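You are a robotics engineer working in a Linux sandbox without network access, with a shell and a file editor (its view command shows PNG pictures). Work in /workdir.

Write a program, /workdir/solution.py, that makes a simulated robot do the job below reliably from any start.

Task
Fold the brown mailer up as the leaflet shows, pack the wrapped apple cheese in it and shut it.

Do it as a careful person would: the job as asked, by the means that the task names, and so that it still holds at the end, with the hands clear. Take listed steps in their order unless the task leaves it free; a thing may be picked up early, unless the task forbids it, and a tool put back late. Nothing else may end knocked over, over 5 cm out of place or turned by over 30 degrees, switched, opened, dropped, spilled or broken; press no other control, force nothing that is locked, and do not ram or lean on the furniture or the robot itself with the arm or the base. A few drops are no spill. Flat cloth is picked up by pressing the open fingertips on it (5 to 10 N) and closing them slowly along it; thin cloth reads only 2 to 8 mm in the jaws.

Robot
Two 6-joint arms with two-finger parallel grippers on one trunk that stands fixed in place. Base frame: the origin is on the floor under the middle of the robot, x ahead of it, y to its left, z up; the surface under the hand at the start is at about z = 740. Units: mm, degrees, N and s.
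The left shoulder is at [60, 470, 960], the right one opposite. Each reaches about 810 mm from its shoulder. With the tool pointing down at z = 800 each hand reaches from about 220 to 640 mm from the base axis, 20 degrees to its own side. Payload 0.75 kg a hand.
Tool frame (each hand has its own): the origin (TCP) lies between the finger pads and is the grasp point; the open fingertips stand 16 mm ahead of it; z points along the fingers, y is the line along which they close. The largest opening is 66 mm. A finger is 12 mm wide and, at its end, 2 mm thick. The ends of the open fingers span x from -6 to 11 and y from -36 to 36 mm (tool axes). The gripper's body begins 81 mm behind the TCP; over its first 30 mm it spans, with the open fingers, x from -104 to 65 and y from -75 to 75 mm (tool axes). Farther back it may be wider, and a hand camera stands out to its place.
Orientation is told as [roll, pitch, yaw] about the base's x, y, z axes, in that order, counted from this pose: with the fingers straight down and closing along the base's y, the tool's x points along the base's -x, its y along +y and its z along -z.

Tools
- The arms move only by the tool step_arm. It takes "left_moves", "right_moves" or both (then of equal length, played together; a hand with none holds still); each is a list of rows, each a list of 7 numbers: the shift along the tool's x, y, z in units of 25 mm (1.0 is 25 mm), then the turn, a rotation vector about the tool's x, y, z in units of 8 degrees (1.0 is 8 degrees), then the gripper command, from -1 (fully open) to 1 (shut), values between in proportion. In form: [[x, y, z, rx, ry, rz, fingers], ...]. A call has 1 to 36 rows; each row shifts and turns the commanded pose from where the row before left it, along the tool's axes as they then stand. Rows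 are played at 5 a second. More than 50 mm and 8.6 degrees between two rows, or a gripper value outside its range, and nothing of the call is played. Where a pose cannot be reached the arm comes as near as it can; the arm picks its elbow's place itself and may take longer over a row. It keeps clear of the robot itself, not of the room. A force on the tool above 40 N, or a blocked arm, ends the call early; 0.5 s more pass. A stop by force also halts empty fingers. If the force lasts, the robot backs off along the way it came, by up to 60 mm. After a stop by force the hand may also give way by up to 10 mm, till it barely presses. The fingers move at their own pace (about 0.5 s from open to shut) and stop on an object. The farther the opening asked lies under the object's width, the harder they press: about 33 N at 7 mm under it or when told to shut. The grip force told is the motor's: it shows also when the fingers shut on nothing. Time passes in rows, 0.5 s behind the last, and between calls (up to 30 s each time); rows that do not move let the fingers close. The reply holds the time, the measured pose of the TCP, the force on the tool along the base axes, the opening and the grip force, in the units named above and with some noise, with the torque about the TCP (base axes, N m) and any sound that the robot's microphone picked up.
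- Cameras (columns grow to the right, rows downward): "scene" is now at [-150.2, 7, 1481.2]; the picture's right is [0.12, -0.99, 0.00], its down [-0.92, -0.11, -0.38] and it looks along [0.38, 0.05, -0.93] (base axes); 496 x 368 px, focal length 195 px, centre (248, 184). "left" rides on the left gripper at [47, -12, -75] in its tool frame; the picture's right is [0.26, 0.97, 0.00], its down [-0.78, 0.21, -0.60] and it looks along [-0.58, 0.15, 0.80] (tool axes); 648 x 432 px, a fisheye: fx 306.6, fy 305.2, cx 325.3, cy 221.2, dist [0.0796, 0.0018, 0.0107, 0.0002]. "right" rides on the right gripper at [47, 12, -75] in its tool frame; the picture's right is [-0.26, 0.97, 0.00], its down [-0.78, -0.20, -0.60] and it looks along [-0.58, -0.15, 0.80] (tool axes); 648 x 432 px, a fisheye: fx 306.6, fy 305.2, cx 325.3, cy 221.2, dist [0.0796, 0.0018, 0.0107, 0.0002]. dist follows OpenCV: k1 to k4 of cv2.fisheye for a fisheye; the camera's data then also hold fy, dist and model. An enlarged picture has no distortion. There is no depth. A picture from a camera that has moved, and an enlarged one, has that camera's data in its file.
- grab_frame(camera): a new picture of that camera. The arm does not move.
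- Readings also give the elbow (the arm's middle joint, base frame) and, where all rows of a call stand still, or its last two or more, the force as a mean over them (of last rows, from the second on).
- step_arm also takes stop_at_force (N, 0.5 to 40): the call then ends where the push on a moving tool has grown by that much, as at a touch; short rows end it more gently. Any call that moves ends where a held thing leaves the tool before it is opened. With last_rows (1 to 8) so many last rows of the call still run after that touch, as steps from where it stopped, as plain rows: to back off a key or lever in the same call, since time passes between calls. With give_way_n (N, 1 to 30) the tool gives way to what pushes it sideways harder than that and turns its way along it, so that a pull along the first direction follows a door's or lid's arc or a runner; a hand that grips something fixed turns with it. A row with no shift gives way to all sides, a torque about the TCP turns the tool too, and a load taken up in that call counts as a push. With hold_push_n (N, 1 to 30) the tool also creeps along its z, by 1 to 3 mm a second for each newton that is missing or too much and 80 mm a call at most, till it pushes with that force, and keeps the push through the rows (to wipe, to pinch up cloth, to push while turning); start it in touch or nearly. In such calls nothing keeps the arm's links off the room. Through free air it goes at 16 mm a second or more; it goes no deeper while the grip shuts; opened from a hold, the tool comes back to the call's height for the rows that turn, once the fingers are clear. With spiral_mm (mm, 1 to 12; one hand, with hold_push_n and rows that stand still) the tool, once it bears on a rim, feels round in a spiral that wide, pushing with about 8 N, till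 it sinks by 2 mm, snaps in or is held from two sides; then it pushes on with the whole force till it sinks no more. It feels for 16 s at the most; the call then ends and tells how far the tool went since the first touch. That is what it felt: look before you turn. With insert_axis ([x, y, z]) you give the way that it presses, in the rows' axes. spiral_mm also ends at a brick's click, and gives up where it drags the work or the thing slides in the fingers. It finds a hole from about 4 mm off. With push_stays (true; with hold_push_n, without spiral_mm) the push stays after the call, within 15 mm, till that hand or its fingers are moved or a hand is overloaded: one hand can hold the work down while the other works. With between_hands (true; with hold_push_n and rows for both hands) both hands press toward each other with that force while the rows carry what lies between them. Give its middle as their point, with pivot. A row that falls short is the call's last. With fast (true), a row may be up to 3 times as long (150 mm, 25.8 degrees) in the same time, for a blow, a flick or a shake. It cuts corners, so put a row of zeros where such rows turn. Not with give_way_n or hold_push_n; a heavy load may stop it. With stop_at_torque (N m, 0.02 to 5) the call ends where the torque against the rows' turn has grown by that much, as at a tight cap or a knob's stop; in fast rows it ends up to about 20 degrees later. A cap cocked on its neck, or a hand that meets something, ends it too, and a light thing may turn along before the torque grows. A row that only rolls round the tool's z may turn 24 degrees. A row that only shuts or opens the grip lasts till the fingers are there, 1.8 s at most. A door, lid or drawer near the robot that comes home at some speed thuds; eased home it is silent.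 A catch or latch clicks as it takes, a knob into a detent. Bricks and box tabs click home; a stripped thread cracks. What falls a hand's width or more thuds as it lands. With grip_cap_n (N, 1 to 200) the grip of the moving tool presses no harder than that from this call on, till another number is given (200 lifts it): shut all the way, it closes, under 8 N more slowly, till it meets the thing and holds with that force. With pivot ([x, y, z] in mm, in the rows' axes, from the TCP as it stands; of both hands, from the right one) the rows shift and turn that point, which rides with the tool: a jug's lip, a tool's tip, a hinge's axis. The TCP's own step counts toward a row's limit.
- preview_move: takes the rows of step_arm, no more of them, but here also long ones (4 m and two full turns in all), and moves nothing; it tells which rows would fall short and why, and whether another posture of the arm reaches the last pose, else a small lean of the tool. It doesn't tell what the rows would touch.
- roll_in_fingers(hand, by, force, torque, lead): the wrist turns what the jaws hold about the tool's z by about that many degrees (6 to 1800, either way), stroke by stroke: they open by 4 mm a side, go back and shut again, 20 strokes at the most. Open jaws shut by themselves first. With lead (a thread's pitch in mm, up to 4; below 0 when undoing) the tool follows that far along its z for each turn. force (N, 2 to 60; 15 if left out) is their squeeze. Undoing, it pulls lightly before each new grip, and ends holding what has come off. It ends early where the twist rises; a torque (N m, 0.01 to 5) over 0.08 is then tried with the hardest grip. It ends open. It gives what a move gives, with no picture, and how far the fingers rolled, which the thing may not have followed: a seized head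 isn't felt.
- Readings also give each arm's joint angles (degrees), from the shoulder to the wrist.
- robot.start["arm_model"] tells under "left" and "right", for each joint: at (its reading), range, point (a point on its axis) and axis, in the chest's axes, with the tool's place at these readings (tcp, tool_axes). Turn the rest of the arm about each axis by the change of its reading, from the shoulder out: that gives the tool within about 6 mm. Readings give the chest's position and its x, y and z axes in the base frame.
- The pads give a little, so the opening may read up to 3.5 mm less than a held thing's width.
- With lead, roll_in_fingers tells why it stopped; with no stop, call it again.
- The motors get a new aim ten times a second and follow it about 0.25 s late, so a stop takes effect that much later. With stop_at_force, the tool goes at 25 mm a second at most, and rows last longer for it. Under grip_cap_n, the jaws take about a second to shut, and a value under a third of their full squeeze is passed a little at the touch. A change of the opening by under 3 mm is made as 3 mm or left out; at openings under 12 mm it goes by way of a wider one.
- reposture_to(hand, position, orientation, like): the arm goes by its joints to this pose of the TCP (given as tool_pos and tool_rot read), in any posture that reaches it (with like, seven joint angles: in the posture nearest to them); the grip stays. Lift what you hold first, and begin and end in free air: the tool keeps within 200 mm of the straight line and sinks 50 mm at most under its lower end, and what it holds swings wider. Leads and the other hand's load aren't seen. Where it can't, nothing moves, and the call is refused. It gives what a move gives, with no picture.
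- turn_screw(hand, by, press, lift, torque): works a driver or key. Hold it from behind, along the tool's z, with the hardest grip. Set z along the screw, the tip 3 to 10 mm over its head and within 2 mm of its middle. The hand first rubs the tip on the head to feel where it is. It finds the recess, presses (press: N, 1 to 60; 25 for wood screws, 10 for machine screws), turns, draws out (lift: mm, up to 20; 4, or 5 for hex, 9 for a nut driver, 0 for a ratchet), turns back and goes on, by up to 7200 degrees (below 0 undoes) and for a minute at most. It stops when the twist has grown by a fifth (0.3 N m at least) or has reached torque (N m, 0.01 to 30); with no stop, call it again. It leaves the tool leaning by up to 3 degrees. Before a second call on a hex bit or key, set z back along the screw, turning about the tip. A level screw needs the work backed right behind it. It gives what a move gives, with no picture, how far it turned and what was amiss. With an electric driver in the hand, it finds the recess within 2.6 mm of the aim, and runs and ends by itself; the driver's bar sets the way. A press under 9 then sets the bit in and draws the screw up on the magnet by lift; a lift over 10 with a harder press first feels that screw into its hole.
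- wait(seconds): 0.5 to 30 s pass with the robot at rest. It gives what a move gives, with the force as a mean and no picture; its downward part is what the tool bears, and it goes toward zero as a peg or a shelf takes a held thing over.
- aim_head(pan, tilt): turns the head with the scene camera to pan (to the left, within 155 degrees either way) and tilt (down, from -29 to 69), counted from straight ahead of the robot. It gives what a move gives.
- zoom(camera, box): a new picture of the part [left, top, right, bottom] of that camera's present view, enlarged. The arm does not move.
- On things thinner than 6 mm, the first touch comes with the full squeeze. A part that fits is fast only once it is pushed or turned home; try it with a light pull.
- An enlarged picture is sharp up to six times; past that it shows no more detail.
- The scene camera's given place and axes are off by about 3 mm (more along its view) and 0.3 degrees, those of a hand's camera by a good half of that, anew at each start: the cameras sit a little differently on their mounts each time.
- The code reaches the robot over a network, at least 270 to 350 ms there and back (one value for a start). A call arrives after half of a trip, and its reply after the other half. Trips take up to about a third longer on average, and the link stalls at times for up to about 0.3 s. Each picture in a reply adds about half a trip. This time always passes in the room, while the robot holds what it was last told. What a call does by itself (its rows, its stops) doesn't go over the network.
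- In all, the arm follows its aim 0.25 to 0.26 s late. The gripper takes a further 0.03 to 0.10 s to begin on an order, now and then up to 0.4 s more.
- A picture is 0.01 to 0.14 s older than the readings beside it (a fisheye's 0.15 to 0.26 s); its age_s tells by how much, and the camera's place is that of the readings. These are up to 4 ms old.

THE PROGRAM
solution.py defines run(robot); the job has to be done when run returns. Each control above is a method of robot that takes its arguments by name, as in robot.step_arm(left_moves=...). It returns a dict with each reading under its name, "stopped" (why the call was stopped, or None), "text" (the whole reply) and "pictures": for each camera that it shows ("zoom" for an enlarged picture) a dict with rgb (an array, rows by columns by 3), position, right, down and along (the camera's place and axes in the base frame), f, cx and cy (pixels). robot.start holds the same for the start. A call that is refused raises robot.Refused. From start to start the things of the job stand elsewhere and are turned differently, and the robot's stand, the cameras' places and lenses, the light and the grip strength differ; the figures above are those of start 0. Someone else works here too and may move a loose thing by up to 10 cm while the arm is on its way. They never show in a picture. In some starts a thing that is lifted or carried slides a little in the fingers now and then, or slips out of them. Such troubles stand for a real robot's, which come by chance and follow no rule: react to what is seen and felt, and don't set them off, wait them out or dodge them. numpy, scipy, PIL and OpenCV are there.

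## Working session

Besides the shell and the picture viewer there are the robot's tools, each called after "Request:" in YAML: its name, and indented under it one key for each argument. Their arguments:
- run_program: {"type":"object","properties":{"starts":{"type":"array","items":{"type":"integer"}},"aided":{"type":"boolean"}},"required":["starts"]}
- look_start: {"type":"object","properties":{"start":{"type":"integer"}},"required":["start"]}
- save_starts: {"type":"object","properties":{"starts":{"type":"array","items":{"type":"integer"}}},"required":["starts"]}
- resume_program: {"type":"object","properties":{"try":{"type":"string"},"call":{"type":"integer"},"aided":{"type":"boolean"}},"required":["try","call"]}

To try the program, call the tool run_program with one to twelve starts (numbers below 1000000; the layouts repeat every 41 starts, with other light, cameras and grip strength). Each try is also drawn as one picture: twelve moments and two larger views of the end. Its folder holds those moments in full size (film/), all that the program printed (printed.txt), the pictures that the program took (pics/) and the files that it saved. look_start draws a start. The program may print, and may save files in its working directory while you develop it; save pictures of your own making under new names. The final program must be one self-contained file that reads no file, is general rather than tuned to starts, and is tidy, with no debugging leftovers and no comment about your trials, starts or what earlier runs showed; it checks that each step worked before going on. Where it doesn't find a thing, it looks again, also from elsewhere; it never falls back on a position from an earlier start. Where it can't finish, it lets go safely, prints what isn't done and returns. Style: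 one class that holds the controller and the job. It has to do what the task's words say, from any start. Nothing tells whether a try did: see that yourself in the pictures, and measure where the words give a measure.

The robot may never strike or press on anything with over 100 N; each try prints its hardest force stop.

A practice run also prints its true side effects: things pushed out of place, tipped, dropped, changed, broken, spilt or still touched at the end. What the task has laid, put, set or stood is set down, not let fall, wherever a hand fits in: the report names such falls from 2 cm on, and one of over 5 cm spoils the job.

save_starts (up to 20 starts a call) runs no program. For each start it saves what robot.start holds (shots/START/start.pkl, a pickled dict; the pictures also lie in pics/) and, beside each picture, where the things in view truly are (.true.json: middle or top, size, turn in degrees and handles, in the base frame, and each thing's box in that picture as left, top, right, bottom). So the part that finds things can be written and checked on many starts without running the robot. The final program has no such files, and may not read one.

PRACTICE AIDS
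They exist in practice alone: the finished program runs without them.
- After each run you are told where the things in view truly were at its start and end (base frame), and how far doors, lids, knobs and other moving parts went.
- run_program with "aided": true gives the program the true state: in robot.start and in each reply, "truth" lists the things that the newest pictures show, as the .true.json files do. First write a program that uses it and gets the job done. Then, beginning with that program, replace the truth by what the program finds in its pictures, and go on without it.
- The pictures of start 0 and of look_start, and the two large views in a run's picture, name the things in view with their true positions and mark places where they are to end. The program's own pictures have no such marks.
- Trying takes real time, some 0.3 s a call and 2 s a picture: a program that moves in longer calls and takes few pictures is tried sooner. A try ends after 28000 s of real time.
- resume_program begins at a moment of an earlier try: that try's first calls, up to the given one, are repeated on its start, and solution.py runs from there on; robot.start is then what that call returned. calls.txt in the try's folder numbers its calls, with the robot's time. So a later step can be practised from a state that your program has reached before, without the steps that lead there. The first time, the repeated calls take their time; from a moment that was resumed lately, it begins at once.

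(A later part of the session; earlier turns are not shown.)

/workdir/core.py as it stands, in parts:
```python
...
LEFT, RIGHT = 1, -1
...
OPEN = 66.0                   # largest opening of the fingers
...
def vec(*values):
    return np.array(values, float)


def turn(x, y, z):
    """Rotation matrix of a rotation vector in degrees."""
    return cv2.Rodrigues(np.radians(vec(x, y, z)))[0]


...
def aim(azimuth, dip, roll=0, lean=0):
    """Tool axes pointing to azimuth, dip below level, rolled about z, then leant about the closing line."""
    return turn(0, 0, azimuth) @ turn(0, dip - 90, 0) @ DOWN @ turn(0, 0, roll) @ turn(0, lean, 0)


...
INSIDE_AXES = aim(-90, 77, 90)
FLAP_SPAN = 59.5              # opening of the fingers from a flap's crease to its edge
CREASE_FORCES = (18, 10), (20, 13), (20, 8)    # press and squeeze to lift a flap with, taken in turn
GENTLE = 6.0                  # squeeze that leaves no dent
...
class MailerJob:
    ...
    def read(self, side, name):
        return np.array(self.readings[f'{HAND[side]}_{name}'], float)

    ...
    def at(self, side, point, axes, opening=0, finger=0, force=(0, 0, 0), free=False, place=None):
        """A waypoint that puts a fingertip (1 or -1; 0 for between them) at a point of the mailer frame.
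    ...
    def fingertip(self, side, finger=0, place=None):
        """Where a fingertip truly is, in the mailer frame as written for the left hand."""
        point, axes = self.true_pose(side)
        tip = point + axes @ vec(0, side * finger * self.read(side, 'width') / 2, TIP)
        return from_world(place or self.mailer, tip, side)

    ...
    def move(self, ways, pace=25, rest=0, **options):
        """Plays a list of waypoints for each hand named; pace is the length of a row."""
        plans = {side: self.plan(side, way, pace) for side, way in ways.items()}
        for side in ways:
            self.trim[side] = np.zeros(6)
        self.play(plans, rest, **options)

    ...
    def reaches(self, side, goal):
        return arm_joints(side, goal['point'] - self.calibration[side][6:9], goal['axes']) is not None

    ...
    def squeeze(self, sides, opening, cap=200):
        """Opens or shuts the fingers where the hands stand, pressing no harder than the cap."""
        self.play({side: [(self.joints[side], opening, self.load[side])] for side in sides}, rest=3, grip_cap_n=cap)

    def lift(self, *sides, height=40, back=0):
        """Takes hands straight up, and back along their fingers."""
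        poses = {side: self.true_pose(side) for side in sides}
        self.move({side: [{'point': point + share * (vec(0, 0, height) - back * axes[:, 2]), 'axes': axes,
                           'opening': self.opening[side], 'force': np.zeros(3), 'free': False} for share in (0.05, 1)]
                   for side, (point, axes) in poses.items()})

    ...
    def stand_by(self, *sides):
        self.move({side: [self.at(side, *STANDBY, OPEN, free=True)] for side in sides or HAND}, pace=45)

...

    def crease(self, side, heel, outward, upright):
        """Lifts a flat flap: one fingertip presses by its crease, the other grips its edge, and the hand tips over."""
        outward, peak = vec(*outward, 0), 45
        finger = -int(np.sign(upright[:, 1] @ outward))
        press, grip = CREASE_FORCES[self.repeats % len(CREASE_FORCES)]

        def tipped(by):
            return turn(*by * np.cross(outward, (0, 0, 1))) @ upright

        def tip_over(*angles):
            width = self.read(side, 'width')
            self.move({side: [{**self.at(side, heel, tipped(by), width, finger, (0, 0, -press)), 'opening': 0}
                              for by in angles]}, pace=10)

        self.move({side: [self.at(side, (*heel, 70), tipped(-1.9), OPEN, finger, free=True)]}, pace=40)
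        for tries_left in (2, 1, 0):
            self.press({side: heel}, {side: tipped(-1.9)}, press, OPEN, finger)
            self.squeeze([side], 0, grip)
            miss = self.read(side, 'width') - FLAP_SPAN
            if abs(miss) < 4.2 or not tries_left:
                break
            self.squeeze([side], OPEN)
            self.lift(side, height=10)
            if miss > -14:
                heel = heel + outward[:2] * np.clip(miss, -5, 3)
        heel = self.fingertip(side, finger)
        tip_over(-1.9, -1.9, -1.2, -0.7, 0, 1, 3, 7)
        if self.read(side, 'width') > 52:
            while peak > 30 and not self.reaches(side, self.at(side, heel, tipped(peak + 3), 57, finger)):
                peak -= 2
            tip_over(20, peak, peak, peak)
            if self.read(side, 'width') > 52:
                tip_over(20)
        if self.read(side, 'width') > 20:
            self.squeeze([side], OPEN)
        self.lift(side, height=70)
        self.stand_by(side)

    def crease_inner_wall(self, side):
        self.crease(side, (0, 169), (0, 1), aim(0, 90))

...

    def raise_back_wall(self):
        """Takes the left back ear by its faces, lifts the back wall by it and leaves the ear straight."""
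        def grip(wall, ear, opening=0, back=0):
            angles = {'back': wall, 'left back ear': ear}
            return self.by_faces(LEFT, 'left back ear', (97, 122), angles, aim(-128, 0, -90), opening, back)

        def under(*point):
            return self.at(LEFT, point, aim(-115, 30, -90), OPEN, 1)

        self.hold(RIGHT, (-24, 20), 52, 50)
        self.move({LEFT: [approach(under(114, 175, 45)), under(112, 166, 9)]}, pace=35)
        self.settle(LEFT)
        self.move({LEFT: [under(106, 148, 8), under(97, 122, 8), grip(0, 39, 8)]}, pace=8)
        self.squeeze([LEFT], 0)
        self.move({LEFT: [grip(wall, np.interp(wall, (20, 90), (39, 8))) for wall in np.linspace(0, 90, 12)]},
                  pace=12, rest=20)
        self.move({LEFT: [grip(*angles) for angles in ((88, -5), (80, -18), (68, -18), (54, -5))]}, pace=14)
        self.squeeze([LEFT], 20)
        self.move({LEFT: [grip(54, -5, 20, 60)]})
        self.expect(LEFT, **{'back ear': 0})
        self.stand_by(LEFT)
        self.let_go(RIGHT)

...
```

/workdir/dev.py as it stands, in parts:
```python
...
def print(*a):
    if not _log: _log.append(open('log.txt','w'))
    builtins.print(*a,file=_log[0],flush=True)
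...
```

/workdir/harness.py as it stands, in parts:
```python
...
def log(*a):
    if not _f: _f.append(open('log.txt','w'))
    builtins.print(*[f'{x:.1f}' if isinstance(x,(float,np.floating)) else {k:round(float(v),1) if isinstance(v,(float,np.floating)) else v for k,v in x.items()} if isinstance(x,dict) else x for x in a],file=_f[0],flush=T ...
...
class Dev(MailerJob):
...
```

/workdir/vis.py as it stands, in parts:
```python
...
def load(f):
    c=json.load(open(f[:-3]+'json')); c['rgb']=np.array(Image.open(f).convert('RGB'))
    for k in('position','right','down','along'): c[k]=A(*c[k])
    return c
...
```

```bash
cd /workdir && awk '/>> crease_front_wall/{p=1} />> overbend_front_wall/{p=0} p' runs/078_start32/log.txt | cut -c1-190 | grep -v "^   ! " | head -70; echo; awk '/>> crease_front_wall/{p=1} />> overbend_front_wall/{p=0} p' runs/077_start30/log.txt | cut -c1-190 | head -30
```

```text
>> crease_front_wall
212 l tip [-61.2  76.1   2.3] err [ 2.9  0.  -0.6] F [-0.6  0.4  6.6] w 65.7 [-126.8   75.7   -0.2] go
213 l tip [-93.8  75.8   1. ] err [ 0.3 -0.4 -0.2] F [-5.6  6.4 21.4] w 65.7 pressed
214 l tip [-61.1  75.3   2.9] err [ 3.6 -0.9  0.6] F [-2.3  4.1 20.1] w 58.7 [-119.8   74.9    0.7] squeeze 0 8.3
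215 l tip [-60.6  75.6   3.4] err [0.6 0.2 0.5] F [-5.5  5.6 21.1] w 58.7 [-118.8   75.6   10.7] tip_over
216 l tip [-72.5  81.9   3.9] err [  5.2   6.4 -15.8] F [2.  0.3 5. ] w 11.2 [-80.4  81.6  11.7] tip_over
   ang 219 {Rinner: 19, Linner: 19, Lback ear: 2, back: 38} [380.0, 10.0, 741.0] 1.0 0
== crease_front_wall: call 222 t 435.6 382.1 8.4 1.6
>> shift_mailer
225 l tip [ -1.3 133.    3.8] err [-1.3  0.9  0.2] F [ 0.  -0.8 14.6] w 0.0 [ -1.3 133.    3.8] go
226 l tip [ -1.7 133.1   3.7] err [-0.4  0.1 -0.1] F [ 1.8 -2.5 14.7] w 0.0 pressed
231 r tip [ -1.4 134.2   3.3] err [-1.2 -2.2 -0.3] F [-1.6 -1.2 13.3] w 0.0 [ -1.4 134.2   3.3] go
232 r tip [ -1.7 134.3   2.8] err [-0.4 -0.1 -0.5] F [ 2.   2.1 16.5] w 0.0 pressed
233 l tip [ 22.6 124.4   3.3] err [ 0.4  0.5 -0.1] F [-10.    5.5  13.1] w 0.0 [ 22.6 124.4   3.3] slide
233 r tip [ 16.3 142.9   3.2] err [1.4 0.2 0.5] F [-8.  -0.5 14.8] w 0.0 [ 16.3 142.9   3.2] slide
   ang 236 {Rinner: 19, Linner: 19, Lback ear: 2, back: 38} [401.0, 0.0, 741.0] 1.0 0
== shift_mailer: call 239 t 469.4 403.0 -1.1 1.1
>> crease_front_wall
243 l tip [-65.3  77.5   2.9] err [-1.4  1.6 -0. ] F [-2.5  4.  12.4] w 66.0 [-131.3   77.8    0.5] go
244 l tip [-98.2  78.1   1.3] err [-0.   0.5 -0.5] F [-1.   1.7 25.4] w 66.0 pressed
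245 l tip [-66.2  77.9   3. ] err [ 4.8  0.6 -0. ] F [ 0.8 -0.6 23.2] w 54.1 [-120.2   78.     0.5] squeeze 0 11.2
246 l tip [-65.7  77.8   2.9] err [-0.4  0.2 -0.1] F [ 0.3  0.3 26. ] w 66.0 [-131.6   78.     0.4] squeeze 66.0 0.0
250 l tip [-58.9  76.    2. ] err [ 0.3  0.  -0.6] F [-3.2  4.8  7.7] w 65.7 [-124.6   76.1    0.2] go
251 l tip [-91.2  75.6   1.1] err [ 0.8 -0.4  0.2] F [-6.2 10.3 25.5] w 65.3 pressed
252 l tip [-59.   75.2   2.1] err [ 2.3 -0.8  0.1] F [-5.   7.2 25.5] w 61.4 [-120.4   75.3    0.1] squeeze 0 11.4
253 l tip [-58.5  75.4   2.2] err [0.7 0.1 0.2] F [-7.   9.1 26.1] w 61.1 [-119.1   75.4    9.9] tip_over
257 l tip [-81.4  82.2   1.6] err [ -1.    6.7 -22. ] F [-8.5  8.2  6. ] w 0.0 [-81.4  82.2   1.6] tip_over
  seen mailer 44.4
  seen mailer 31.8
  seen mailer 39.3
  seen mailer 44.3
  seen mailer 46.1
  seen mailer 16.9
  seen mailer 45.0
  seen mailer 50.3
  seen mailer 27.9
  seen mailer 44.4
  seen mailer 46.8
  seen mailer 49.8
  seen mailer 22.5
  seen mailer 24.9
   ang 261 {Rinner: 19, front: 4, Linner: 19, Lback ear: 2, back: 35} [375.0, 10.0, 776.0] 1.0 34
   MISREAD 261 {'back': '35>42', 'x': '378>403', 'y': '9>-1'}
  seen mailer 51.2
  seen mailer 34.5
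  seen mailer 12.7
  seen mailer 52.9
  seen mailer 48.6
  seen mailer 23.9
  seen mailer 21.4
  seen mailer 55.7
  seen mailer 38.3
  seen mailer 12.9
  seen mailer 54.5
  seen mailer 54.0
  seen mailer 28.8
  seen mailer 31.6
   ang 266 {Rinner: 19, front: 4, Linner: 19, Lback ear: 2, back: 35} [375.0, 10.0, 776.0] 1.0 34
   MISREAD 266 {'back': '35>42', 'x': '378>403', 'y': '9>-1'}
  seen mailer 48.8
  seen mailer 34.8
  seen mailer 12.2
  seen mailer 54.8
  seen mailer 51.0
  seen mailer 24.8
  seen mailer 21.2
  seen mailer 55.8
  seen mailer 40.0
  seen mailer 13.8
  seen mailer 57.1

>> crease_front_wall
199 l tip [-60.4  73.9   3.8] err [ 3.6 -2.2  0.7] F [-5.4  8.3 13.5] w 65.7 [-126.    73.6    1.1] go
201 l tip [-93.   74.1   1.9] err [ 0.3  0.1 -0.7] F [-9.3 12.3 26.7] w 65.3 pressed
202 l tip [-59.3  73.8   3.2] err [ 2.2 -0.4 -0.7] F [-4.   5.2 26.6] w 63.7 [-122.9   73.4    0.7] squeeze 0 9.5
203 l tip [-59.5  72.9   3.6] err [ 0.8 -1.2 -0.3] F [-0.9  0.9 -0.1] w 66.0 [-125.5   72.7    1. ] squeeze 66.0 0.1
208 l tip [-66.5  73.7   3.5] err [ 0.7 -2.2  0.7] F [-4.5  9.2 11.3] w 65.7 [-132.1   73.9    1.3] go
210 l tip [-99.1  73.7   2. ] err [ 0.4 -0.2 -0.5] F [-8.3 12.2 25.8] w 65.3 pressed
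211 l tip [-67.2  73.3   3.1] err [ 6.  -0.4 -0.4] F [-2.1  7.  23.8] w 52.1 [-119.3   73.4    0.9] squeeze 0 9.6
212 l tip [-60.1  72.9   3.7] err [ 6.2 -0.6 -0. ] F [ 3.  -2.8 -0.4] w 66.0 [-126.    73.2    1. ] squeeze 66.0 0.1
218 l tip [-62.4  77.8   3.4] err [-0.   1.7  0.7] F [-3.8  4.  18.9] w 65.3 [-127.7   77.7    1.4] go
220 l tip [-94.5  78.    2.5] err [0.8 0.1 0.1] F [-2.1 -0.4 28.5] w 65.3 pressed
221 l tip [-62.7  77.7   3.6] err [ 7.8 -0.   0.2] F [ 3.3 -0.8 23.7] w 49.5 [-112.2   77.7    1.4] squeeze 0 9.7
222 l tip [-62.8  77.5   4. ] err [ 7.5 -0.2 -0.8] F [-1.2  3.3 20.6] w 33.7 [-96.3  77.6   7.7] tip_over
   ! 223 ["left hand out of reach, approached as far as the arm can: row 1 (row 1: the arm can't take that pose from this posture; short by 0.0 mm and 3.0 degrees)"]
226 l tip [-49.1  75.5   3.1] err [ 5.4 -1.9  0.2] F [-0.6 -0.6 19.9] w 65.7 [-114.4   75.9   10.4] squeeze 66.0 0.1
   ang 229 {Rinner: 16, back: 38, Lback ear: 2, Linner: 16} [422.0, -4.0, 742.0] -2.0 0
== crease_front_wall: call 232 t 433.9 421.2 -4.9 -2.2
>> crease_front_wall
238 l tip [-62.2  74.    3.8] err [ 1.8 -2.1  0.8] F [-4.6  7.3 10.5] w 65.7 [-127.9   74.     1.2] go
239 l tip [-94.9  74.4   2. ] err [ 0.3  0.3 -0.7] F [-3.3  7.4 25.7] w 65.3 pressed
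240 l tip [-62.8  74.5   2.7] err [ 2.   0.2 -1.1] F [-2.5  6.5 25.8] w 60.7 [-123.5   74.3    0.4] squeeze 0 11.7
241 l tip [-62.5  74.2   3.5] err [ 0.2 -0.4  0.6] F [-6.   6.5 24.5] w 60.7 [-122.8   74.3   10.6] tip_over
242 l tip [-62.6  73.    5.4] err [ 0.5 -1.3  2.1] F [-7.4  5.5 24.9] w 59.4 [-110.3   73.6   40.8] tip_over
243 l tip [-63.2  73.4   4.1] err [-0.8 -0.9  1.2] F [ 3.4 -4.  16.7] w 59.7 [-119.5   73.9   24. ] tip_over
244 l tip [-62.4  73.    5.4] err [-2.9 -1.3  3.7] F [-3.5  3.4  0.8] w 66.0 [-124.6   73.6   27.7] squeeze 66.0 0.0
   ang 247 {Rinner: 16, front: 12, back: 38, Lback ear: 2, Linner: 16} [424.0, -4.0, 741.0] -3.0 0
== crease_front_wall: call 250 t 478.9 422.9 -4.4 -3.0
>> shift_mailer
256 l tip [ -0.  134.3   5. ] err [0.1 2.2 1.4] F [-3.5  3.  15. ] w 0.0 [ -0.  134.3   5. ] go
257 l tip [ -0.3 133.9   5.1] err [-0.3 -0.4  0.1] F [-1.4  0.  15.8] w 0.0 pressed
```

```bash
cd /workdir && cp core.py core_v4.py && python3 - <<'EOF'
s=open('core.py').read()
old=s[s.index("    def crease(self, side, heel, outward, upright):"):s.index("    def crease_inner_wall(self, side):")]
new='''    def crease(self, side, heel, outward, upright):
        """Lifts a flat flap: one fingertip presses by its crease, the other grips its edge, and the hand tips over."""
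        outward, peak = vec(*outward, 0), 45
        finger = -int(np.sign(upright[:, 1] @ outward))
        press, grip = CREASE_FORCES[self.repeats % len(CREASE_FORCES)]

        def tipped(by):
            return turn(*by * np.cross(outward, (0, 0, 1))) @ upright

        def tip_over(*angles, cap=grip + 5):
            width = self.read(side, 'width')
            if width > FLAP_SQUEEZE + 5:
                way = [self.at(side, heel, tipped(by), width, finger, (0, 0, -press)) for by in angles]
                self.move({side: [{**goal, 'opening': FLAP_SQUEEZE} for goal in way]}, pace=10, grip_cap_n=cap)

        self.move({side: [self.at(side, (*heel, 70), tipped(-1.9), OPEN, finger, free=True)]}, pace=40)
        for tries_left in (2, 1, 0):
            self.press({side: heel}, {side: tipped(-1.9)}, press, OPEN, finger)
            self.squeeze([side], FLAP_SQUEEZE, grip)
            miss = self.read(side, 'width') - FLAP_SPAN
            if abs(miss) < 4.2 or not tries_left:
                break
            self.squeeze([side], OPEN)
            self.lift(side, height=10)
            if self.read(side, 'width') > FLAP_SQUEEZE + 2:
                heel = heel + outward[:2] * np.clip(miss, -5, 3)
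        heel = self.fingertip(side, finger)
        while peak > 30 and not self.reaches(side, self.at(side, heel, tipped(peak + 3), 57, finger)):
            peak -= 2
        tip_over(-1.9, -1.9, -1.2, -0.7, 0, 1, 3, 7, cap=grip)
        tip_over(11, 15, 20)
        tip_over(peak, peak, peak)
        tip_over(20)
        self.squeeze([side], OPEN)
        self.lift(side, height=70)
        self.stand_by(side)

'''
new=new.replace("if self.read(side, 'width') > FLAP_SQUEEZE + 2:","if miss > FLAP_SQUEEZE + 2 - FLAP_SPAN:")
s=s.replace(old,new)
s=s.replace("CREASE_FORCES = (18, 10)","FLAP_SQUEEZE = 46.0           # and the opening asked for, at which they stop if the flap slips\nCREASE_FORCES = (18, 10)")
open('core.py','w').write(s)
EOF
cat > solution.py <<'EOF'
import sys; sys.path.insert(0,'/workdir')
from harness import *
@guard
def run(robot):
    d=Dev(robot,'078_start32'); d.until='overbend_front_wall'; d.run()
EOF
```

```text
(no output)
```

Request:
resume_program:
  try: "078_start32"
  call: 206
  aided: true

```text
start 32: the program ran to its end; ended at 610 s after 91 calls; force stops 0; side effects: none; picture: runs/083_start32/film.png
truly, at the start (base frame, mm): brown mailer middle [378.0, 292.0, 741.0], turned -120.0 degrees; wrapped apple cheese middle [413.0, -126.0, 756.0], turned -91.0 degrees; brown mailer inside top [381.0, 290.0, 743.0], turned -120.0 degrees; brown mailer right inner wall middle [278.0, 120.0, 741.0], turned to 0.0 degrees (shut 90.0, open 0.0); brown mailer right wall top middle [295.0, 150.0, 741.0], turned to 0.0 degrees (shut 90.0, open 0.0); brown mailer right outer wall middle [313.0, 180.0, 741.0], turned to 0.0 degrees (shut 90.0, open 0.0); brown mailer right back ear middle [396.0, 141.0, 741.0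], turned to 0.0 degrees (shut 90.0, open 0.0); brown mailer left front ear middle [360.0, 444.0, 741.0], turned to -0.0 degrees (shut 90.0, open 0.0); brown mailer left outer wall middle [443.0, 405.0, 741.0], turned to 0.0 degrees (shut 90.0, open 0.0); brown mailer left wall top middle [461.0, 435.0, 741.0], turned to 0.0 degrees (shut 90.0, open 0.0); brown mailer front wall middle [298.0, 339.0, 741.0], turned to 0.0 degrees (shut 90.0, open 0.0); brown mailer left inner wall middle [478.0, 465.0, 741.0], turned to 0.0 degrees (shut 90.0, open 0.0); brown mailer right front ear middle [237.0, 233.0, 741.0], turned to -0.0 degrees (shut 90.0, open 0.0); brown mailer right lid wing middle [483.0, 104.0, 741.0], turned to 0.0 degrees (shut 90.0, open 0.0); brown mailer left back ear middle [519.0, 352.0, 741.0], turned to 0.0 degrees (shut 90.0, open 0.0); brown mailer back wall middle [459.0, 246.0, 741.0], turned to -0.0 degrees (shut 90.0, open 0.0)
truly, at the end (base frame, mm): brown mailer middle [402.0, 5.0, 742.0], turned -90.0 degrees; wrapped apple cheese middle [594.0, -285.0, 756.0], turned -90.0 degrees; brown mailer inside top [406.0, 5.0, 743.0], turned -90.0 degrees; brown mailer right inner wall middle [401.0, -192.0, 752.0], turned to 19.2 degrees (shut 90.0, open 0.0); brown mailer left inner wall middle [402.0, 203.0, 752.0], turned to 18.7 degrees (shut 90.0, open 0.0); brown mailer right wall top middle [401.0, -160.0, 742.0], turned to 0.5 degrees (shut 90.0, open 0.0); brown mailer left wall top middle [402.0, 170.0, 742.0], turned to 0.1 degrees (shut 90.0, open 0.0); brown mailer right outer wall middle [401.0, -125.0, 742.0], turned to 0.0 degrees (shut 90.0, open 0.0); brown mailer left outer wall middle [402.0, 135.0, 742.0], turned to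 0.0 degrees (shut 90.0, open 0.0); brown mailer left front ear middle [327.0, 123.0, 773.0], turned to -34.3 degrees (shut 90.0, open 0.0); brown mailer right front ear middle [325.0, -111.0, 773.0], turned to -38.0 degrees (shut 90.0, open 0.0); brown mailer right back ear middle [486.0, -118.0, 760.0], turned to 0.0 degrees (shut 90.0, open 0.0); brown mailer left back ear middle [487.0, 127.0, 761.0], turned to 2.4 degrees (shut 90.0, open 0.0); brown mailer right lid wing middle [561.0, -106.0, 816.0], turned to 0.0 degrees (shut 90.0, open 0.0); brown mailer left lid wing middle [562.0, 115.0, 816.0], turned to 0.1 degrees (shut 90.0, open 0.0); brown mailer front wall middle [342.0, 5.0, 773.0], turned to 94.3 degrees (shut 90.0, open 0.0)
truly, parts that move: brown mailer right inner wall turns from 90 (shut) to 0 (open) degrees: 0 at the start, 0 to 19.2 on the way, 19.2 at the end; brown mailer right wall top turns from 90 (shut) to 0 (open) degrees: 0 at the start, 0 to 0.5 on the way, 0.5 at the end; brown mailer right outer wall turns from 90 (shut) to 0 (open) degrees: 0 at the start, 0 to 0.1 on the way, 0 at the end; brown mailer right back ear turns from 90 (shut) to 0 (open) degrees: 0 at the start, 0 to 0 on the way, 0 at the end; brown mailer left front ear turns from 90 (shut) to 0 (open) degrees: -0 at the start, -61.3 to -0 on the way, -34.3 at the end; brown mailer left outer wall turns from 90 (shut) to 0 (open) degrees: 0 at the start, 0 to 0.2 on the way, 0 at the end; brown mailer left wall top turns from 90 (shut) to 0 (open) degrees: 0 at the start, 0 to 0.1 on the way, 0.1 at the end; brown mailer front wall turns from 90 (shut) to 0 (open) degrees: 0 at the start, 0 to 157.6 on the way, 94.3 at the end
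```

```bash
cd /workdir && cat runs/083_start32/log.txt | cut -c1-190 | grep -v "^   ! " | awk '/>> overbend_front_wall/{exit} 1' | grep -v slide
```

```text
resumed at call 206 393.6 393.6
>> crease_front_wall
212 l tip [-64.2  80.1   2.3] err [-0.2  3.8 -0.6] F [ 0.9  0.6 12.7] w 65.7 [-129.9   79.9   -0.1] go
213 l tip [-97.   80.3   1.2] err [ 0.   0.1 -0. ] F [-0.2 -0.2 20.3] w 66.0 pressed
214 l tip [-65.7  81.    2.5] err [3.7 1.1 0. ] F [ 4.  -3.1 19.9] w 55.4 [-121.    81.2   -0. ] squeeze 46.0 8.5
215 l tip [-65.9  81.1   3. ] err [ 4.7  0.2 -0.1] F [-2.1  3.1 17.9] w 45.5 [-111.    81.1    8.5] tip_over
216 l tip [-64.   80.3   2.6] err [-2.7 -0.8  1. ] F [-5.   4.2 24. ] w 64.7 [-128.1   80.6   11.3] squeeze 66.0 0.0
   ang 219 {Rinner: 19, Linner: 19, Lback ear: 2, back: 39} [389.0, 5.0, 741.0] 0.0 0
== crease_front_wall: call 222 t 434.2 391.2 3.4 0.5
>> crease_front_wall
228 l tip [-64.7  79.3   2.1] err [-0.7  3.  -0.6] F [-1.   2.2 13.1] w 66.0 [-130.7   79.1    0. ] go
229 l tip [-97.8  79.1   1.5] err [-0.  -0.3  0.5] F [-0.5  0.7 25.2] w 66.0 pressed
230 l tip [-65.9  78.5   3.2] err [ 4.3 -0.6  1. ] F [ 2.7 -2.4 21.8] w 54.8 [-120.7   78.6    0.7] squeeze 46.0 11.4
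231 l tip [-65.5  79.    2.6] err [-0.7 -0.2  0.5] F [ 0.   0.4 25.1] w 65.7 [-131.2   79.2    0.4] squeeze 66.0 0.0
235 l tip [-59.   75.6   2.2] err [ 0.8 -0.3 -0.4] F [-4.3  6.2  9.1] w 65.3 [-124.3   75.8    0.4] go
236 l tip [-91.4  75.5   1.3] err [ 0.6 -0.2  0.1] F [-5.8  9.9 23.6] w 65.3 pressed
237 l tip [-59.2  76.    2.2] err [2.2 0.3 0.2] F [-3.8  5.6 23.4] w 61.4 [-120.5   75.9    0.4] squeeze 46.0 11.0
238 l tip [-59.   75.6   2.4] err [ 0.3 -0.4  0.2] F [-5.   4.7 23.8] w 61.1 [-119.6   75.6    9.9] tip_over
239 l tip [-59.3  76.    2.2] err [-0.2 -0.1 -0.1] F [-6.9  6.4 23.7] w 61.1 [-116.7   76.1   23. ] tip_over
240 l tip [-58.4  75.7   2.7] err [ 0.7 -0.3  0.4] F [-6.4  6.9 24.9] w 61.1 [-101.7   75.6   45.8] tip_over
243 l tip [-63.6  77.5   2.8] err [ 2.5  1.6 -2.3] F [ 5.2 -6.4 12.9] w 45.5 [-106.6   77.5   17.7] tip_over
244 l tip [-61.7  76.4   2.8] err [-4.3  0.4  1.1] F [-3.   0.8 18.4] w 64.7 [-122.6   76.7   24.7] squeeze 66.0 0.3
   ang 247 {Rinner: 19, front: 15, Linner: 19, Lback ear: 2, back: 38} [384.0, 6.0, 741.0] 0.0 0
== crease_front_wall: call 250 t 495.8 387.0 4.8 0.1
>> shift_mailer
253 l tip [ -2.1 134.4   3.9] err [-2.   2.3  0.4] F [-0.2 -0.1 15.3] w 0.0 [ -2.1 134.4   3.9] go
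254 l tip [ -2.6 133.9   3.9] err [-0.6 -0.4 -0. ] F [ 2.8 -3.9 15.3] w 0.0 pressed
260 r tip [  1.2 129.6   3.2] err [ 1.2  2.3 -0.3] F [-0.9 -0.2 11.1] w 0.0 [  1.2 129.6   3.2] go
261 r tip [  1.2 129.6   3.2] err [-0.1 -0.  -0. ] F [-5.7 -8.7 18.4] w 0.0 pressed
   ang 265 {Rinner: 19, front: 15, Linner: 19, Lback ear: 2, back: 38} [400.0, 3.0, 741.0] 0.0 0
== shift_mailer: call 268 t 530.3 402.1 2.2 0.2
```

```bash
cd /workdir && python3 - <<'EOF'
s=open('core.py').read()
old=s[s.index("            miss = self.read(side, 'width') - FLAP_SPAN"):s.index("        heel = self.fingertip(side, finger)\n        while peak")]
new='''            width = self.read(side, 'width')
            if abs(width - FLAP_SPAN) < leeway or not tries_left:
                break
            self.squeeze([side], OPEN)
            if width > FLAP_SQUEEZE + 2:
                heel = heel + outward[:2] * ((self.fingertip(side, finger)[:2] - heel) @ outward[:2] + width - FLAP_SPAN)
            self.lift(side, height=10)
'''
s=s.replace(old,new)
print(s[s.index("    def crease(self"):s.index("    def raise_back_wall")])
EOF
grep -h "squeeze 0\|>> crease" runs/07[5678]*/log.txt | grep -A3 ">> crease_inner\|>> crease_back" | grep "squeeze 0" | awk '{for(i=1;i<=NF;i++) if($i=="w") printf "%s ", $(i+1)}'
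```

```text
    def crease(self, side, heel, outward, upright):
        """Lifts a flat flap: one fingertip presses by its crease, the other grips its edge, and the hand tips over."""
        outward, peak = vec(*outward, 0), 45
        finger = -int(np.sign(upright[:, 1] @ outward))
        press, grip = CREASE_FORCES[self.repeats % len(CREASE_FORCES)]

        def tipped(by):
            return turn(*by * np.cross(outward, (0, 0, 1))) @ upright

        def tip_over(*angles, cap=grip + 5):
            width = self.read(side, 'width')
            if width > FLAP_SQUEEZE + 5:
                way = [self.at(side, heel, tipped(by), width, finger, (0, 0, -press)) for by in angles]
                self.move({side: [{**goal, 'opening': FLAP_SQUEEZE} for goal in way]}, pace=10, grip_cap_n=cap)

        self.move({side: [self.at(side, (*heel, 70), tipped(-1.9), OPEN, finger, free=True)]}, pace=40)
        for tries_left in (2, 1, 0):
            self.press({side: heel}, {side: tipped(-1.9)}, press, OPEN, finger)
            self.squeeze([side], FLAP_SQUEEZE, grip)
            width = self.read(side, 'width')
            if abs(width - FLAP_SPAN) < leeway or not tries_left:
                break
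            self.squeeze([side], OPEN)
            if width > FLAP_SQUEEZE + 2:
                heel = heel + outward[:2] * ((self.fingertip(side, finger)[:2] - heel) @ outward[:2] + width - FLAP_SPAN)
            self.lift(side, height=10)
        heel = self.fingertip(side, finger)
        while peak > 30 and not self.reaches(side, self.at(side, heel, tipped(peak + 3), 57, finger)):
            peak -= 2
        tip_over(-1.9, -1.9, -1.2, -0.7, 0, 1, 3, 7, cap=grip)
        tip_over(11, 15, 20)
        tip_over(peak, peak, peak)
        tip_over(20)
        self.squeeze([side], OPEN)
        self.lift(side, height=70)
        self.stand_by(side)

    def crease_inner_wall(self, side):
        self.crease(side, (0, 169), (0, 1), aim(0, 90))

    def crease_back_ear(self):
        self.crease(LEFT, (88, 92), (0, 1), aim(0, 83))

    def crease_front_wall(self):
        self.crease(LEFT, (-64, 76), (-1, 0), aim(-90, 90))


58.2 61.8 56.0 1.9 60.6 58.3 58.3 2.0 59.0 57.4 60.1 2.0 57.7 60.8 61.2 2.0 55.5 57.0 59.2 1.9 58.1 64.2 57.2 60.9 2.0 58.7 60.0 60.8 1.9 58.2 61.1 60.1 1.8 58.1 59.5 58.3 2.2 58.3 58.3 60.1 2.0 61.4 57.5 56.6 1.8 56.8 59.7 60.7 2.0 60.8 62.7 58.6 2.0 61.4 60.1 57.4 2.0 57.5 61.3 61.0 1.9 59.8 58.2 61.4 2.1 59.8 57.1 58.0 1.9 56.3 60.9 55.7 1.7 
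```

```bash
cd /workdir && python3 - <<'EOF'
s=open('core.py').read()
old=s[s.index("            miss = self.read(side, 'width') - FLAP_SPAN"):s.index("        heel = self.fingertip(side, finger)\n        while peak")]
new='''            miss = self.read(side, 'width') - FLAP_SPAN
            if -leeway < miss < 3.4 or not tries_left:
                break
            self.squeeze([side], OPEN)
            if FLAP_SPAN + miss > FLAP_SQUEEZE + 2:
                heel = heel + outward[:2] * ((self.fingertip(side, finger)[:2] - heel) @ outward[:2] + miss)
            self.lift(side, height=10)
'''
s=s.replace(old,new)
s=s.replace('''    def crease(self, side, heel, outward, upright):
        """Lifts a flat flap: one fingertip presses by its crease, the other grips its edge, and the hand tips over."""
''','''    def crease(self, side, heel, outward, upright, leeway=5.2):
        """Lifts a flat flap: one fingertip presses by its crease, the other grips its edge, and the hand tips over.

        The opening tells whether the first, the heel, stands on the flap itself; it may do so by the leeway.
        """
''')
s=s.replace("FLAP_SPAN = 59.5 ","FLAP_SPAN = 60.5 ")
s=s.replace("self.crease(LEFT, (-64, 76), (-1, 0), aim(-90, 90))","self.crease(LEFT, (-63, 76), (-1, 0), aim(-90, 90), leeway=2.8)")
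open('core.py','w').write(s)
EOF
grep -n "^== \|^>> " runs/077_start30/log.txt | grep -B1 -m1 ">> crease_front"; ls runs | grep start9; grep -n "^== \|^>> " runs/$(ls runs | grep 'start9$' | tail -1)/log.txt | grep -B1 -m1 ">> crease_front"
cat > solution.py <<'EOF'
import sys; sys.path.insert(0,'/workdir')
from harness import *
@guard
def run(robot):
    t=robot.start['time_s']
    run=min(('078_start32','077_start30'),key=lambda r:min(abs(pickle.load(open(f,'rb'))['readings']['time_s']-t) for f in glob.glob(f'/workdir/runs/{r}/snap*.pkl')))
    d=Dev(robot,run); d.until='overbend_front_wall'; d.run()
EOF
```

```text
83:== shift_mailer: call 193 t 354.5 401.9 1.9 0.3
84:>> crease_front_wall
069_start9
070_start9
071_start9
072_start9
073_start9
074_start9
```

Request:
resume_program:
  try: "078_start32"
  call: 206
  aided: true

```text
start 32: the program ran to its end; ended at 593 s after 79 calls; force stops 0; side effects: none; picture: runs/084_start32/film.png
truly, at the start (base frame, mm): brown mailer middle [378.0, 292.0, 741.0], turned -120.0 degrees; wrapped apple cheese middle [413.0, -126.0, 756.0], turned -91.0 degrees; brown mailer inside top [381.0, 290.0, 743.0], turned -120.0 degrees; brown mailer right inner wall middle [278.0, 120.0, 741.0], turned to 0.0 degrees (shut 90.0, open 0.0); brown mailer right wall top middle [295.0, 150.0, 741.0], turned to 0.0 degrees (shut 90.0, open 0.0); brown mailer right outer wall middle [313.0, 180.0, 741.0], turned to 0.0 degrees (shut 90.0, open 0.0); brown mailer right back ear middle [396.0, 141.0, 741.0], turned to 0.0 degrees (shut 90.0, open 0.0); brown mailer left front ear middle [360.0, 444.0, 741.0], turned to -0.0 degrees (shut 90.0, open 0.0); brown mailer left outer wall middle [443.0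, 405.0, 741.0], turned to 0.0 degrees (shut 90.0, open 0.0); brown mailer left wall top middle [461.0, 435.0, 741.0], turned to 0.0 degrees (shut 90.0, open 0.0); brown mailer front wall middle [298.0, 339.0, 741.0], turned to 0.0 degrees (shut 90.0, open 0.0); brown mailer left inner wall middle [478.0, 465.0, 741.0], turned to 0.0 degrees (shut 90.0, open 0.0); brown mailer right front ear middle [237.0, 233.0, 741.0], turned to -0.0 degrees (shut 90.0, open 0.0); brown mailer right lid wing middle [483.0, 104.0, 741.0], turned to 0.0 degrees (shut 90.0, open 0.0); brown mailer left back ear middle [519.0, 352.0, 741.0], turned to 0.0 degrees (shut 90.0, open 0.0); brown mailer back wall middle [459.0, 246.0, 741.0], turned to -0.0 degrees (shut 90.0, open 0.0)
truly, at the end (base frame, mm): brown mailer middle [391.0, 8.0, 742.0], turned -89.0 degrees; wrapped apple cheese middle [594.0, -285.0, 756.0], turned -90.0 degrees; brown mailer inside top [395.0, 8.0, 743.0], turned -89.0 degrees; brown mailer left inner wall middle [388.0, 205.0, 752.0], turned to 18.7 degrees (shut 90.0, open 0.0); brown mailer right inner wall middle [394.0, -189.0, 752.0], turned to 19.2 degrees (shut 90.0, open 0.0); brown mailer left wall top middle [388.0, 173.0, 742.0], turned to 0.1 degrees (shut 90.0, open 0.0); brown mailer right wall top middle [394.0, -157.0, 742.0], turned to 0.5 degrees (shut 90.0, open 0.0); brown mailer left outer wall middle [389.0, 138.0, 742.0], turned to 0.0 degrees (shut 90.0, open 0.0); brown mailer right outer wall middle [393.0, -122.0, 742.0], turned to 0.0 degrees (shut 90.0, open 0.0); brown mailer left front ear middle [314.0, 124.0, 773.0], turned to -37.1 degrees (shut 90.0, open 0.0); brown mailer right front ear middle [316.0, -109.0, 773.0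], turned to -38.9 degrees (shut 90.0, open 0.0); brown mailer left back ear middle [474.0, 132.0, 761.0], turned to 2.4 degrees (shut 90.0, open 0.0); brown mailer right back ear middle [478.0, -113.0, 760.0], turned to 0.0 degrees (shut 90.0, open 0.0); brown mailer left lid wing middle [548.0, 121.0, 818.0], turned to 0.1 degrees (shut 90.0, open 0.0); brown mailer right lid wing middle [552.0, -100.0, 818.0], turned to 0.0 degrees (shut 90.0, open 0.0); brown mailer front wall middle [332.0, 7.0, 773.0], turned to 94.6 degrees (shut 90.0, open 0.0)
truly, parts that move: brown mailer right inner wall turns from 90 (shut) to 0 (open) degrees: 0 at the start, 0 to 19.2 on the way, 19.2 at the end; brown mailer right wall top turns from 90 (shut) to 0 (open) degrees: 0 at the start, 0 to 0.5 on the way, 0.5 at the end; brown mailer right outer wall turns from 90 (shut) to 0 (open) degrees: 0 at the start, 0 to 0.1 on the way, 0 at the end; brown mailer right back ear turns from 90 (shut) to 0 (open) degrees: 0 at the start, 0 to 0 on the way, 0 at the end; brown mailer left front ear turns from 90 (shut) to 0 (open) degrees: -0 at the start, -65.8 to 0.1 on the way, -37.1 at the end; brown mailer left outer wall turns from 90 (shut) to 0 (open) degrees: 0 at the start, 0 to 0.6 on the way, 0 at the end; brown mailer left wall top turns from 90 (shut) to 0 (open) degrees: 0 at the start, 0 to 0.1 on the way, 0.1 at the end; brown mailer front wall turns from 90 (shut) to 0 (open) degrees: 0 at the start, 0 to 158 on the way, 94.6 at the end
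```

```bash
cd /workdir && cat > cr.sh <<'EOF'
#!/bin/bash
cat runs/$1*/log.txt | cut -c1-150 | grep -v "^   ! " | awk '/>> overbend_front_wall/{exit} 1' | grep -v "slide\| go$\|pressed"
EOF
chmod +x cr.sh; ./cr.sh 084; cat > solution.py <<'EOF'
import sys; sys.path.insert(0,'/workdir')
from harness import *
@guard
def run(robot):
    t=robot.start['time_s']
    run=min(('078_start32','077_start30'),key=lambda r:min(abs(pickle.load(open(f,'rb'))['readings']['time_s']-t) for f in glob.glob(f'/workdir/runs/{r}/snap*.pkl')))
    d=Dev(robot,run); d.until='crease_front_wall'; d.run()
EOF
```

```text
resumed at call 206 393.6 393.6
>> crease_front_wall
211 l tip [-66.4  78.8   2.1] err [ 4.1  1.1 -0.5] F [ 1.4  1.8 19.7] w 54.5 [-120.8   79.    -0.5] squeeze 46.0 8.9
212 l tip [-65.5  78.3   2.4] err [-0.5  0.4 -0.1] F [ 1.2 -2.1 25.9] w 65.7 [-131.2   78.5   -0.1] squeeze 66.0 0.1
217 l tip [-58.8  73.2   1.8] err [ 2.3  0.1 -0.9] F [-3.5  4.9 21.8] w 61.1 [-119.8   73.    -0. ] squeeze 46.0 8.4
218 l tip [-58.4  73.1   2. ] err [ 0.5 -0.2  0.2] F [-6.1  6.  23.7] w 60.7 [-118.7   73.     9.3] tip_over
219 l tip [-57.9  72.5   2.8] err [ 0.7 -0.8  0.9] F [-5.6  7.5 23.4] w 60.7 [-115.1   72.5   23.2] tip_over
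223 l tip [-63.1  73.1   3.8] err [ 1.5 -0.1 -3.8] F [-4.9  4.6 18.2] w 44.2 [-94.4  73.1  35. ] tip_over
224 l tip [-60.   72.3   3.5] err [-1.4 -0.9  2.4] F [-4.   3.4 25.7] w 62.4 [-103.5   72.6   48.1] squeeze 66.0 0.0
   ang 227 {Rinner: 19, front: 5, Linner: 19, Lback ear: 2, back: 39} [388.0, 5.0, 741.0] 1.0 0
== crease_front_wall: call 230 t 451.6 391.0 4.2 1.2
>> crease_front_wall
238 l tip [-64.2  79.1   2.9] err [3.7 0.4 0.1] F [-0.6  0.4 25.4] w 56.1 [-120.2   79.3    0.3] squeeze 46.0 10.8
239 l tip [-63.9  79.    2.7] err [-0.9  0.1  0. ] F [-0.9 -0.4 27. ] w 66.0 [-129.9   79.4    0.3] squeeze 66.0 0.1
245 l tip [-58.1  73.7   2.3] err [ 2.4 -0.2  0.2] F [-6.   9.3 25.9] w 61.7 [-119.8   73.6    0.3] squeeze 46.0 11.5
246 l tip [-57.9  73.5   2.8] err [ 0.3 -0.3  0.4] F [-6.3  7.7 25.6] w 61.4 [-118.9   73.4   10.1] tip_over
247 l tip [-58.   73.7   3.1] err [0.1 0.  0.4] F [-6.6  5.3 23.7] w 60.7 [-115.3   73.8   23.1] tip_over
248 l tip [-58.2  73.5   4.1] err [0.3 0.1 1.2] F [-9.2  9.2 27.8] w 59.1 [-100.2   74.1   45.7] tip_over
249 l tip [-59.8  72.7   3.9] err [-1.9 -0.9  1.5] F [ 2.6 -4.5 17.3] w 59.1 [-115.5   73.1   23.7] tip_over
250 l tip [-58.1  72.8   3. ] err [-2.9 -0.8  1.5] F [ 0.8 -3.6 17.5] w 64.7 [-119.1   73.3   24.6] squeeze 66.0 0.1
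   ang 253 {Rinner: 19, front: 22, Linner: 19, Lback ear: 2, back: 38} [389.0, 5.0, 742.0] 1.0 0
== crease_front_wall: call 256 t 512.4 391.0 4.0 1.3
```

Request:
resume_program:
  try: "077_start30"
  call: 193
  aided: true

```text
start 30: the program ran to its end; ended at 661 s after 44 calls; force stops 0; side effects: none; picture: runs/085_start30/film.png
truly, at the start (base frame, mm): brown mailer middle [279.0, 319.0, 741.0], turned -107.0 degrees; wrapped apple cheese middle [320.0, -70.0, 756.0], turned -90.0 degrees; brown mailer inside top [283.0, 318.0, 743.0], turned -107.0 degrees; brown mailer right inner wall middle [221.0, 129.0, 741.0], turned to 0.0 degrees (shut 90.0, open 0.0); brown mailer right wall top middle [231.0, 162.0, 741.0], turned to 0.0 degrees (shut 90.0, open 0.0); brown mailer right back ear middle [331.0, 176.0, 741.0], turned to 0.0 degrees (shut 90.0, open 0.0); brown mailer right outer wall middle [241.0, 195.0, 741.0], turned to 0.0 degrees (shut 90.0, open 0.0); brown mailer right lid wing middle [424.0, 160.0, 741.0], turned to 0.0 degrees (shut 90.0, open 0.0); brown mailer right front ear middle [156.0, 229.0, 741.0], turned to -0.0 degrees (shut 90.0, open 0.0); brown mailer left outer wall middle [317.0, 444.0, 741.0], turned to 0.0 degrees (shut 90.0, open 0.0); brown mailer front wall middle [190.0, 347.0, 741.0], turned to 0.0 degrees (shut 90.0, open 0.0); brown mailer left front ear middle [227.0, 463.0, 741.0], turned to -0.0 degrees (shut 90.0, open 0.0); brown mailer left wall top middle [327.0, 477.0, 741.0], turned to 0.0 degrees (shut 90.0, open 0.0); brown mailer back wall middle [368.0, 292.0, 741.0], turned to -0.0 degrees (shut 90.0, open 0.0); brown mailer left back ear middle [403.0, 410.0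, 741.0], turned to 0.0 degrees (shut 90.0, open 0.0); brown mailer left inner wall middle [337.0, 510.0, 741.0], turned to 0.0 degrees (shut 90.0, open 0.0)
truly, at the end (base frame, mm): brown mailer middle [399.0, 1.0, 777.0], turned -89.0 degrees; wrapped apple cheese middle [599.0, -239.0, 756.0], turned -90.0 degrees; brown mailer inside top [403.0, 1.0, 776.0], turned -89.0 degrees; brown mailer right inner wall middle [409.0, -197.0, 784.0], turned to 16.2 degrees (shut 90.0, open 0.0); brown mailer left inner wall middle [399.0, 199.0, 784.0], turned to 16.3 degrees (shut 90.0, open 0.0); brown mailer right wall top middle [403.0, -164.0, 777.0], turned to 0.2 degrees (shut 90.0, open 0.0); brown mailer left wall top middle [395.0, 166.0, 777.0], turned to 0.0 degrees (shut 90.0, open 0.0); brown mailer right front ear middle [331.0, -123.0, 834.0], turned to 0.2 degrees (shut 90.0, open 0.0); brown mailer right outer wall middle [402.0, -129.0, 777.0], turned to 0.3 degrees (shut 90.0, open 0.0); brown mailer left outer wall middle [396.0, 131.0, 777.0], turned to 0.3 degrees (shut 90.0, open 0.0); brown mailer left front ear middle [325.0, 121.0, 834.0], turned to -0.0 degrees (shut 90.0, open 0.0); brown mailer left back ear middle [477.0, 125.0, 743.0], turned to 2.1 degrees (shut 90.0, open 0.0); brown mailer right back ear middle [483.0, -120.0, 742.0], turned to -0.0 degrees (shut 90.0, open 0.0); brown mailer left lid wing middle [571.0, 116.0, 743.0], turned to 0.1 degrees (shut 90.0, open 0.0); brown mailer right lid wing middle [576.0, -105.0, 743.0], turned to 0.1 degrees (shut 90.0, open 0.0); brown mailer front wall middle [327.0, -1.0, 834.0], turned to 12.3 degrees (shut 90.0, open 0.0)
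truly, parts that move: brown mailer right inner wall turns from 90 (shut) to 0 (open) degrees: 0 at the start, 0 to 47.1 on the way, 16.2 at the end; brown mailer right wall top turns from 90 (shut) to 0 (open) degrees: 0 at the start, -2.6 to 0.2 on the way, 0.2 at the end; brown mailer right back ear turns from 90 (shut) to 0 (open) degrees: 0 at the start, 0 to 0 on the way, -0 at the end; brown mailer right outer wall turns from 90 (shut) to 0 (open) degrees: 0 at the start, -0.1 to 0.4 on the way, 0.3 at the end; brown mailer right lid wing turns from 90 (shut) to 0 (open) degrees: 0 at the start, 0 to 0.1 on the way, 0.1 at the end; brown mailer right front ear turns from 90 (shut) to 0 (open) degrees: -0 at the start, -0 to 0.2 on the way, 0.2 at the end; brown mailer left outer wall turns from 90 (shut) to 0 (open) degrees: 0 at the start, 0 to 0.3 on the way, 0.3 at the end; brown mailer front wall turns from 90 (shut) to 0 (open) degrees: 0 at the start, 0 to 22.2 on the way, 12.3 at the end
```

```bash
cd /workdir && cat runs/085*/log.txt | cut -c1-200 | head -24
```

```text
resumed at call 193 354.5 354.5
>> crease_front_wall
198 l tip [-62.1  78.3   3.3] err [1.  2.  0.4] F [-2.3  1.8 16.7] w 65.7 [-127.8   77.9    0.9] go
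199 l tip [-95.6  78.1   1.3] err [-0.6 -0.2 -0.9] F [-3.8  5.1 26.1] w 65.7 pressed
200 l tip [-62.7  78.7   2.6] err [ 1.6  0.3 -0.9] F [-1.5  2.4 25.6] w 61.4 [-124.    78.5    0.1] squeeze 46.0 9.0
201 l tip [-63.   78.6   2.6] err [-0.4 -0.4 -0.1] F [-8.1  8.9 26.5] w 61.4 [-124.    78.4    9.8] tip_over
202 l tip [-62.3  77.8   3.5] err [ 0.5 -1.1  0.8] F [-9.9 10.4 26.1] w 61.1 [-119.8   77.7   24.3] tip_over
   ! 203 stopped in row 6 (left hand): the held thing left the tool; the commanded pose is now the measured one
206 l tip [-65.1  77.9   3.9] err [ 3.4 -0.9 -4.8] F [-0.6 -0.8 17.8] w 43.9 [-96.5  77.5  34.6] tip_over
207 l tip [-59.8  75.3   4.4] err [ 1.4 -3.5  3.2] F [-1.8  2.   6. ] w 65.0 [-105.9   74.8   50.2] squeeze 66.0 0.1
  seen mailer 50.8
  seen mailer 51.5
  seen mailer 43.8
  seen mailer 17.5
  seen mailer 15.0
  seen mailer 11.7
  seen mailer 12.2
  seen mailer 49.8
  seen mailer 50.5
  seen mailer 46.2
  seen mailer 24.4
  seen mailer 19.7
  seen mailer 13.2
  seen mailer 12.5
```

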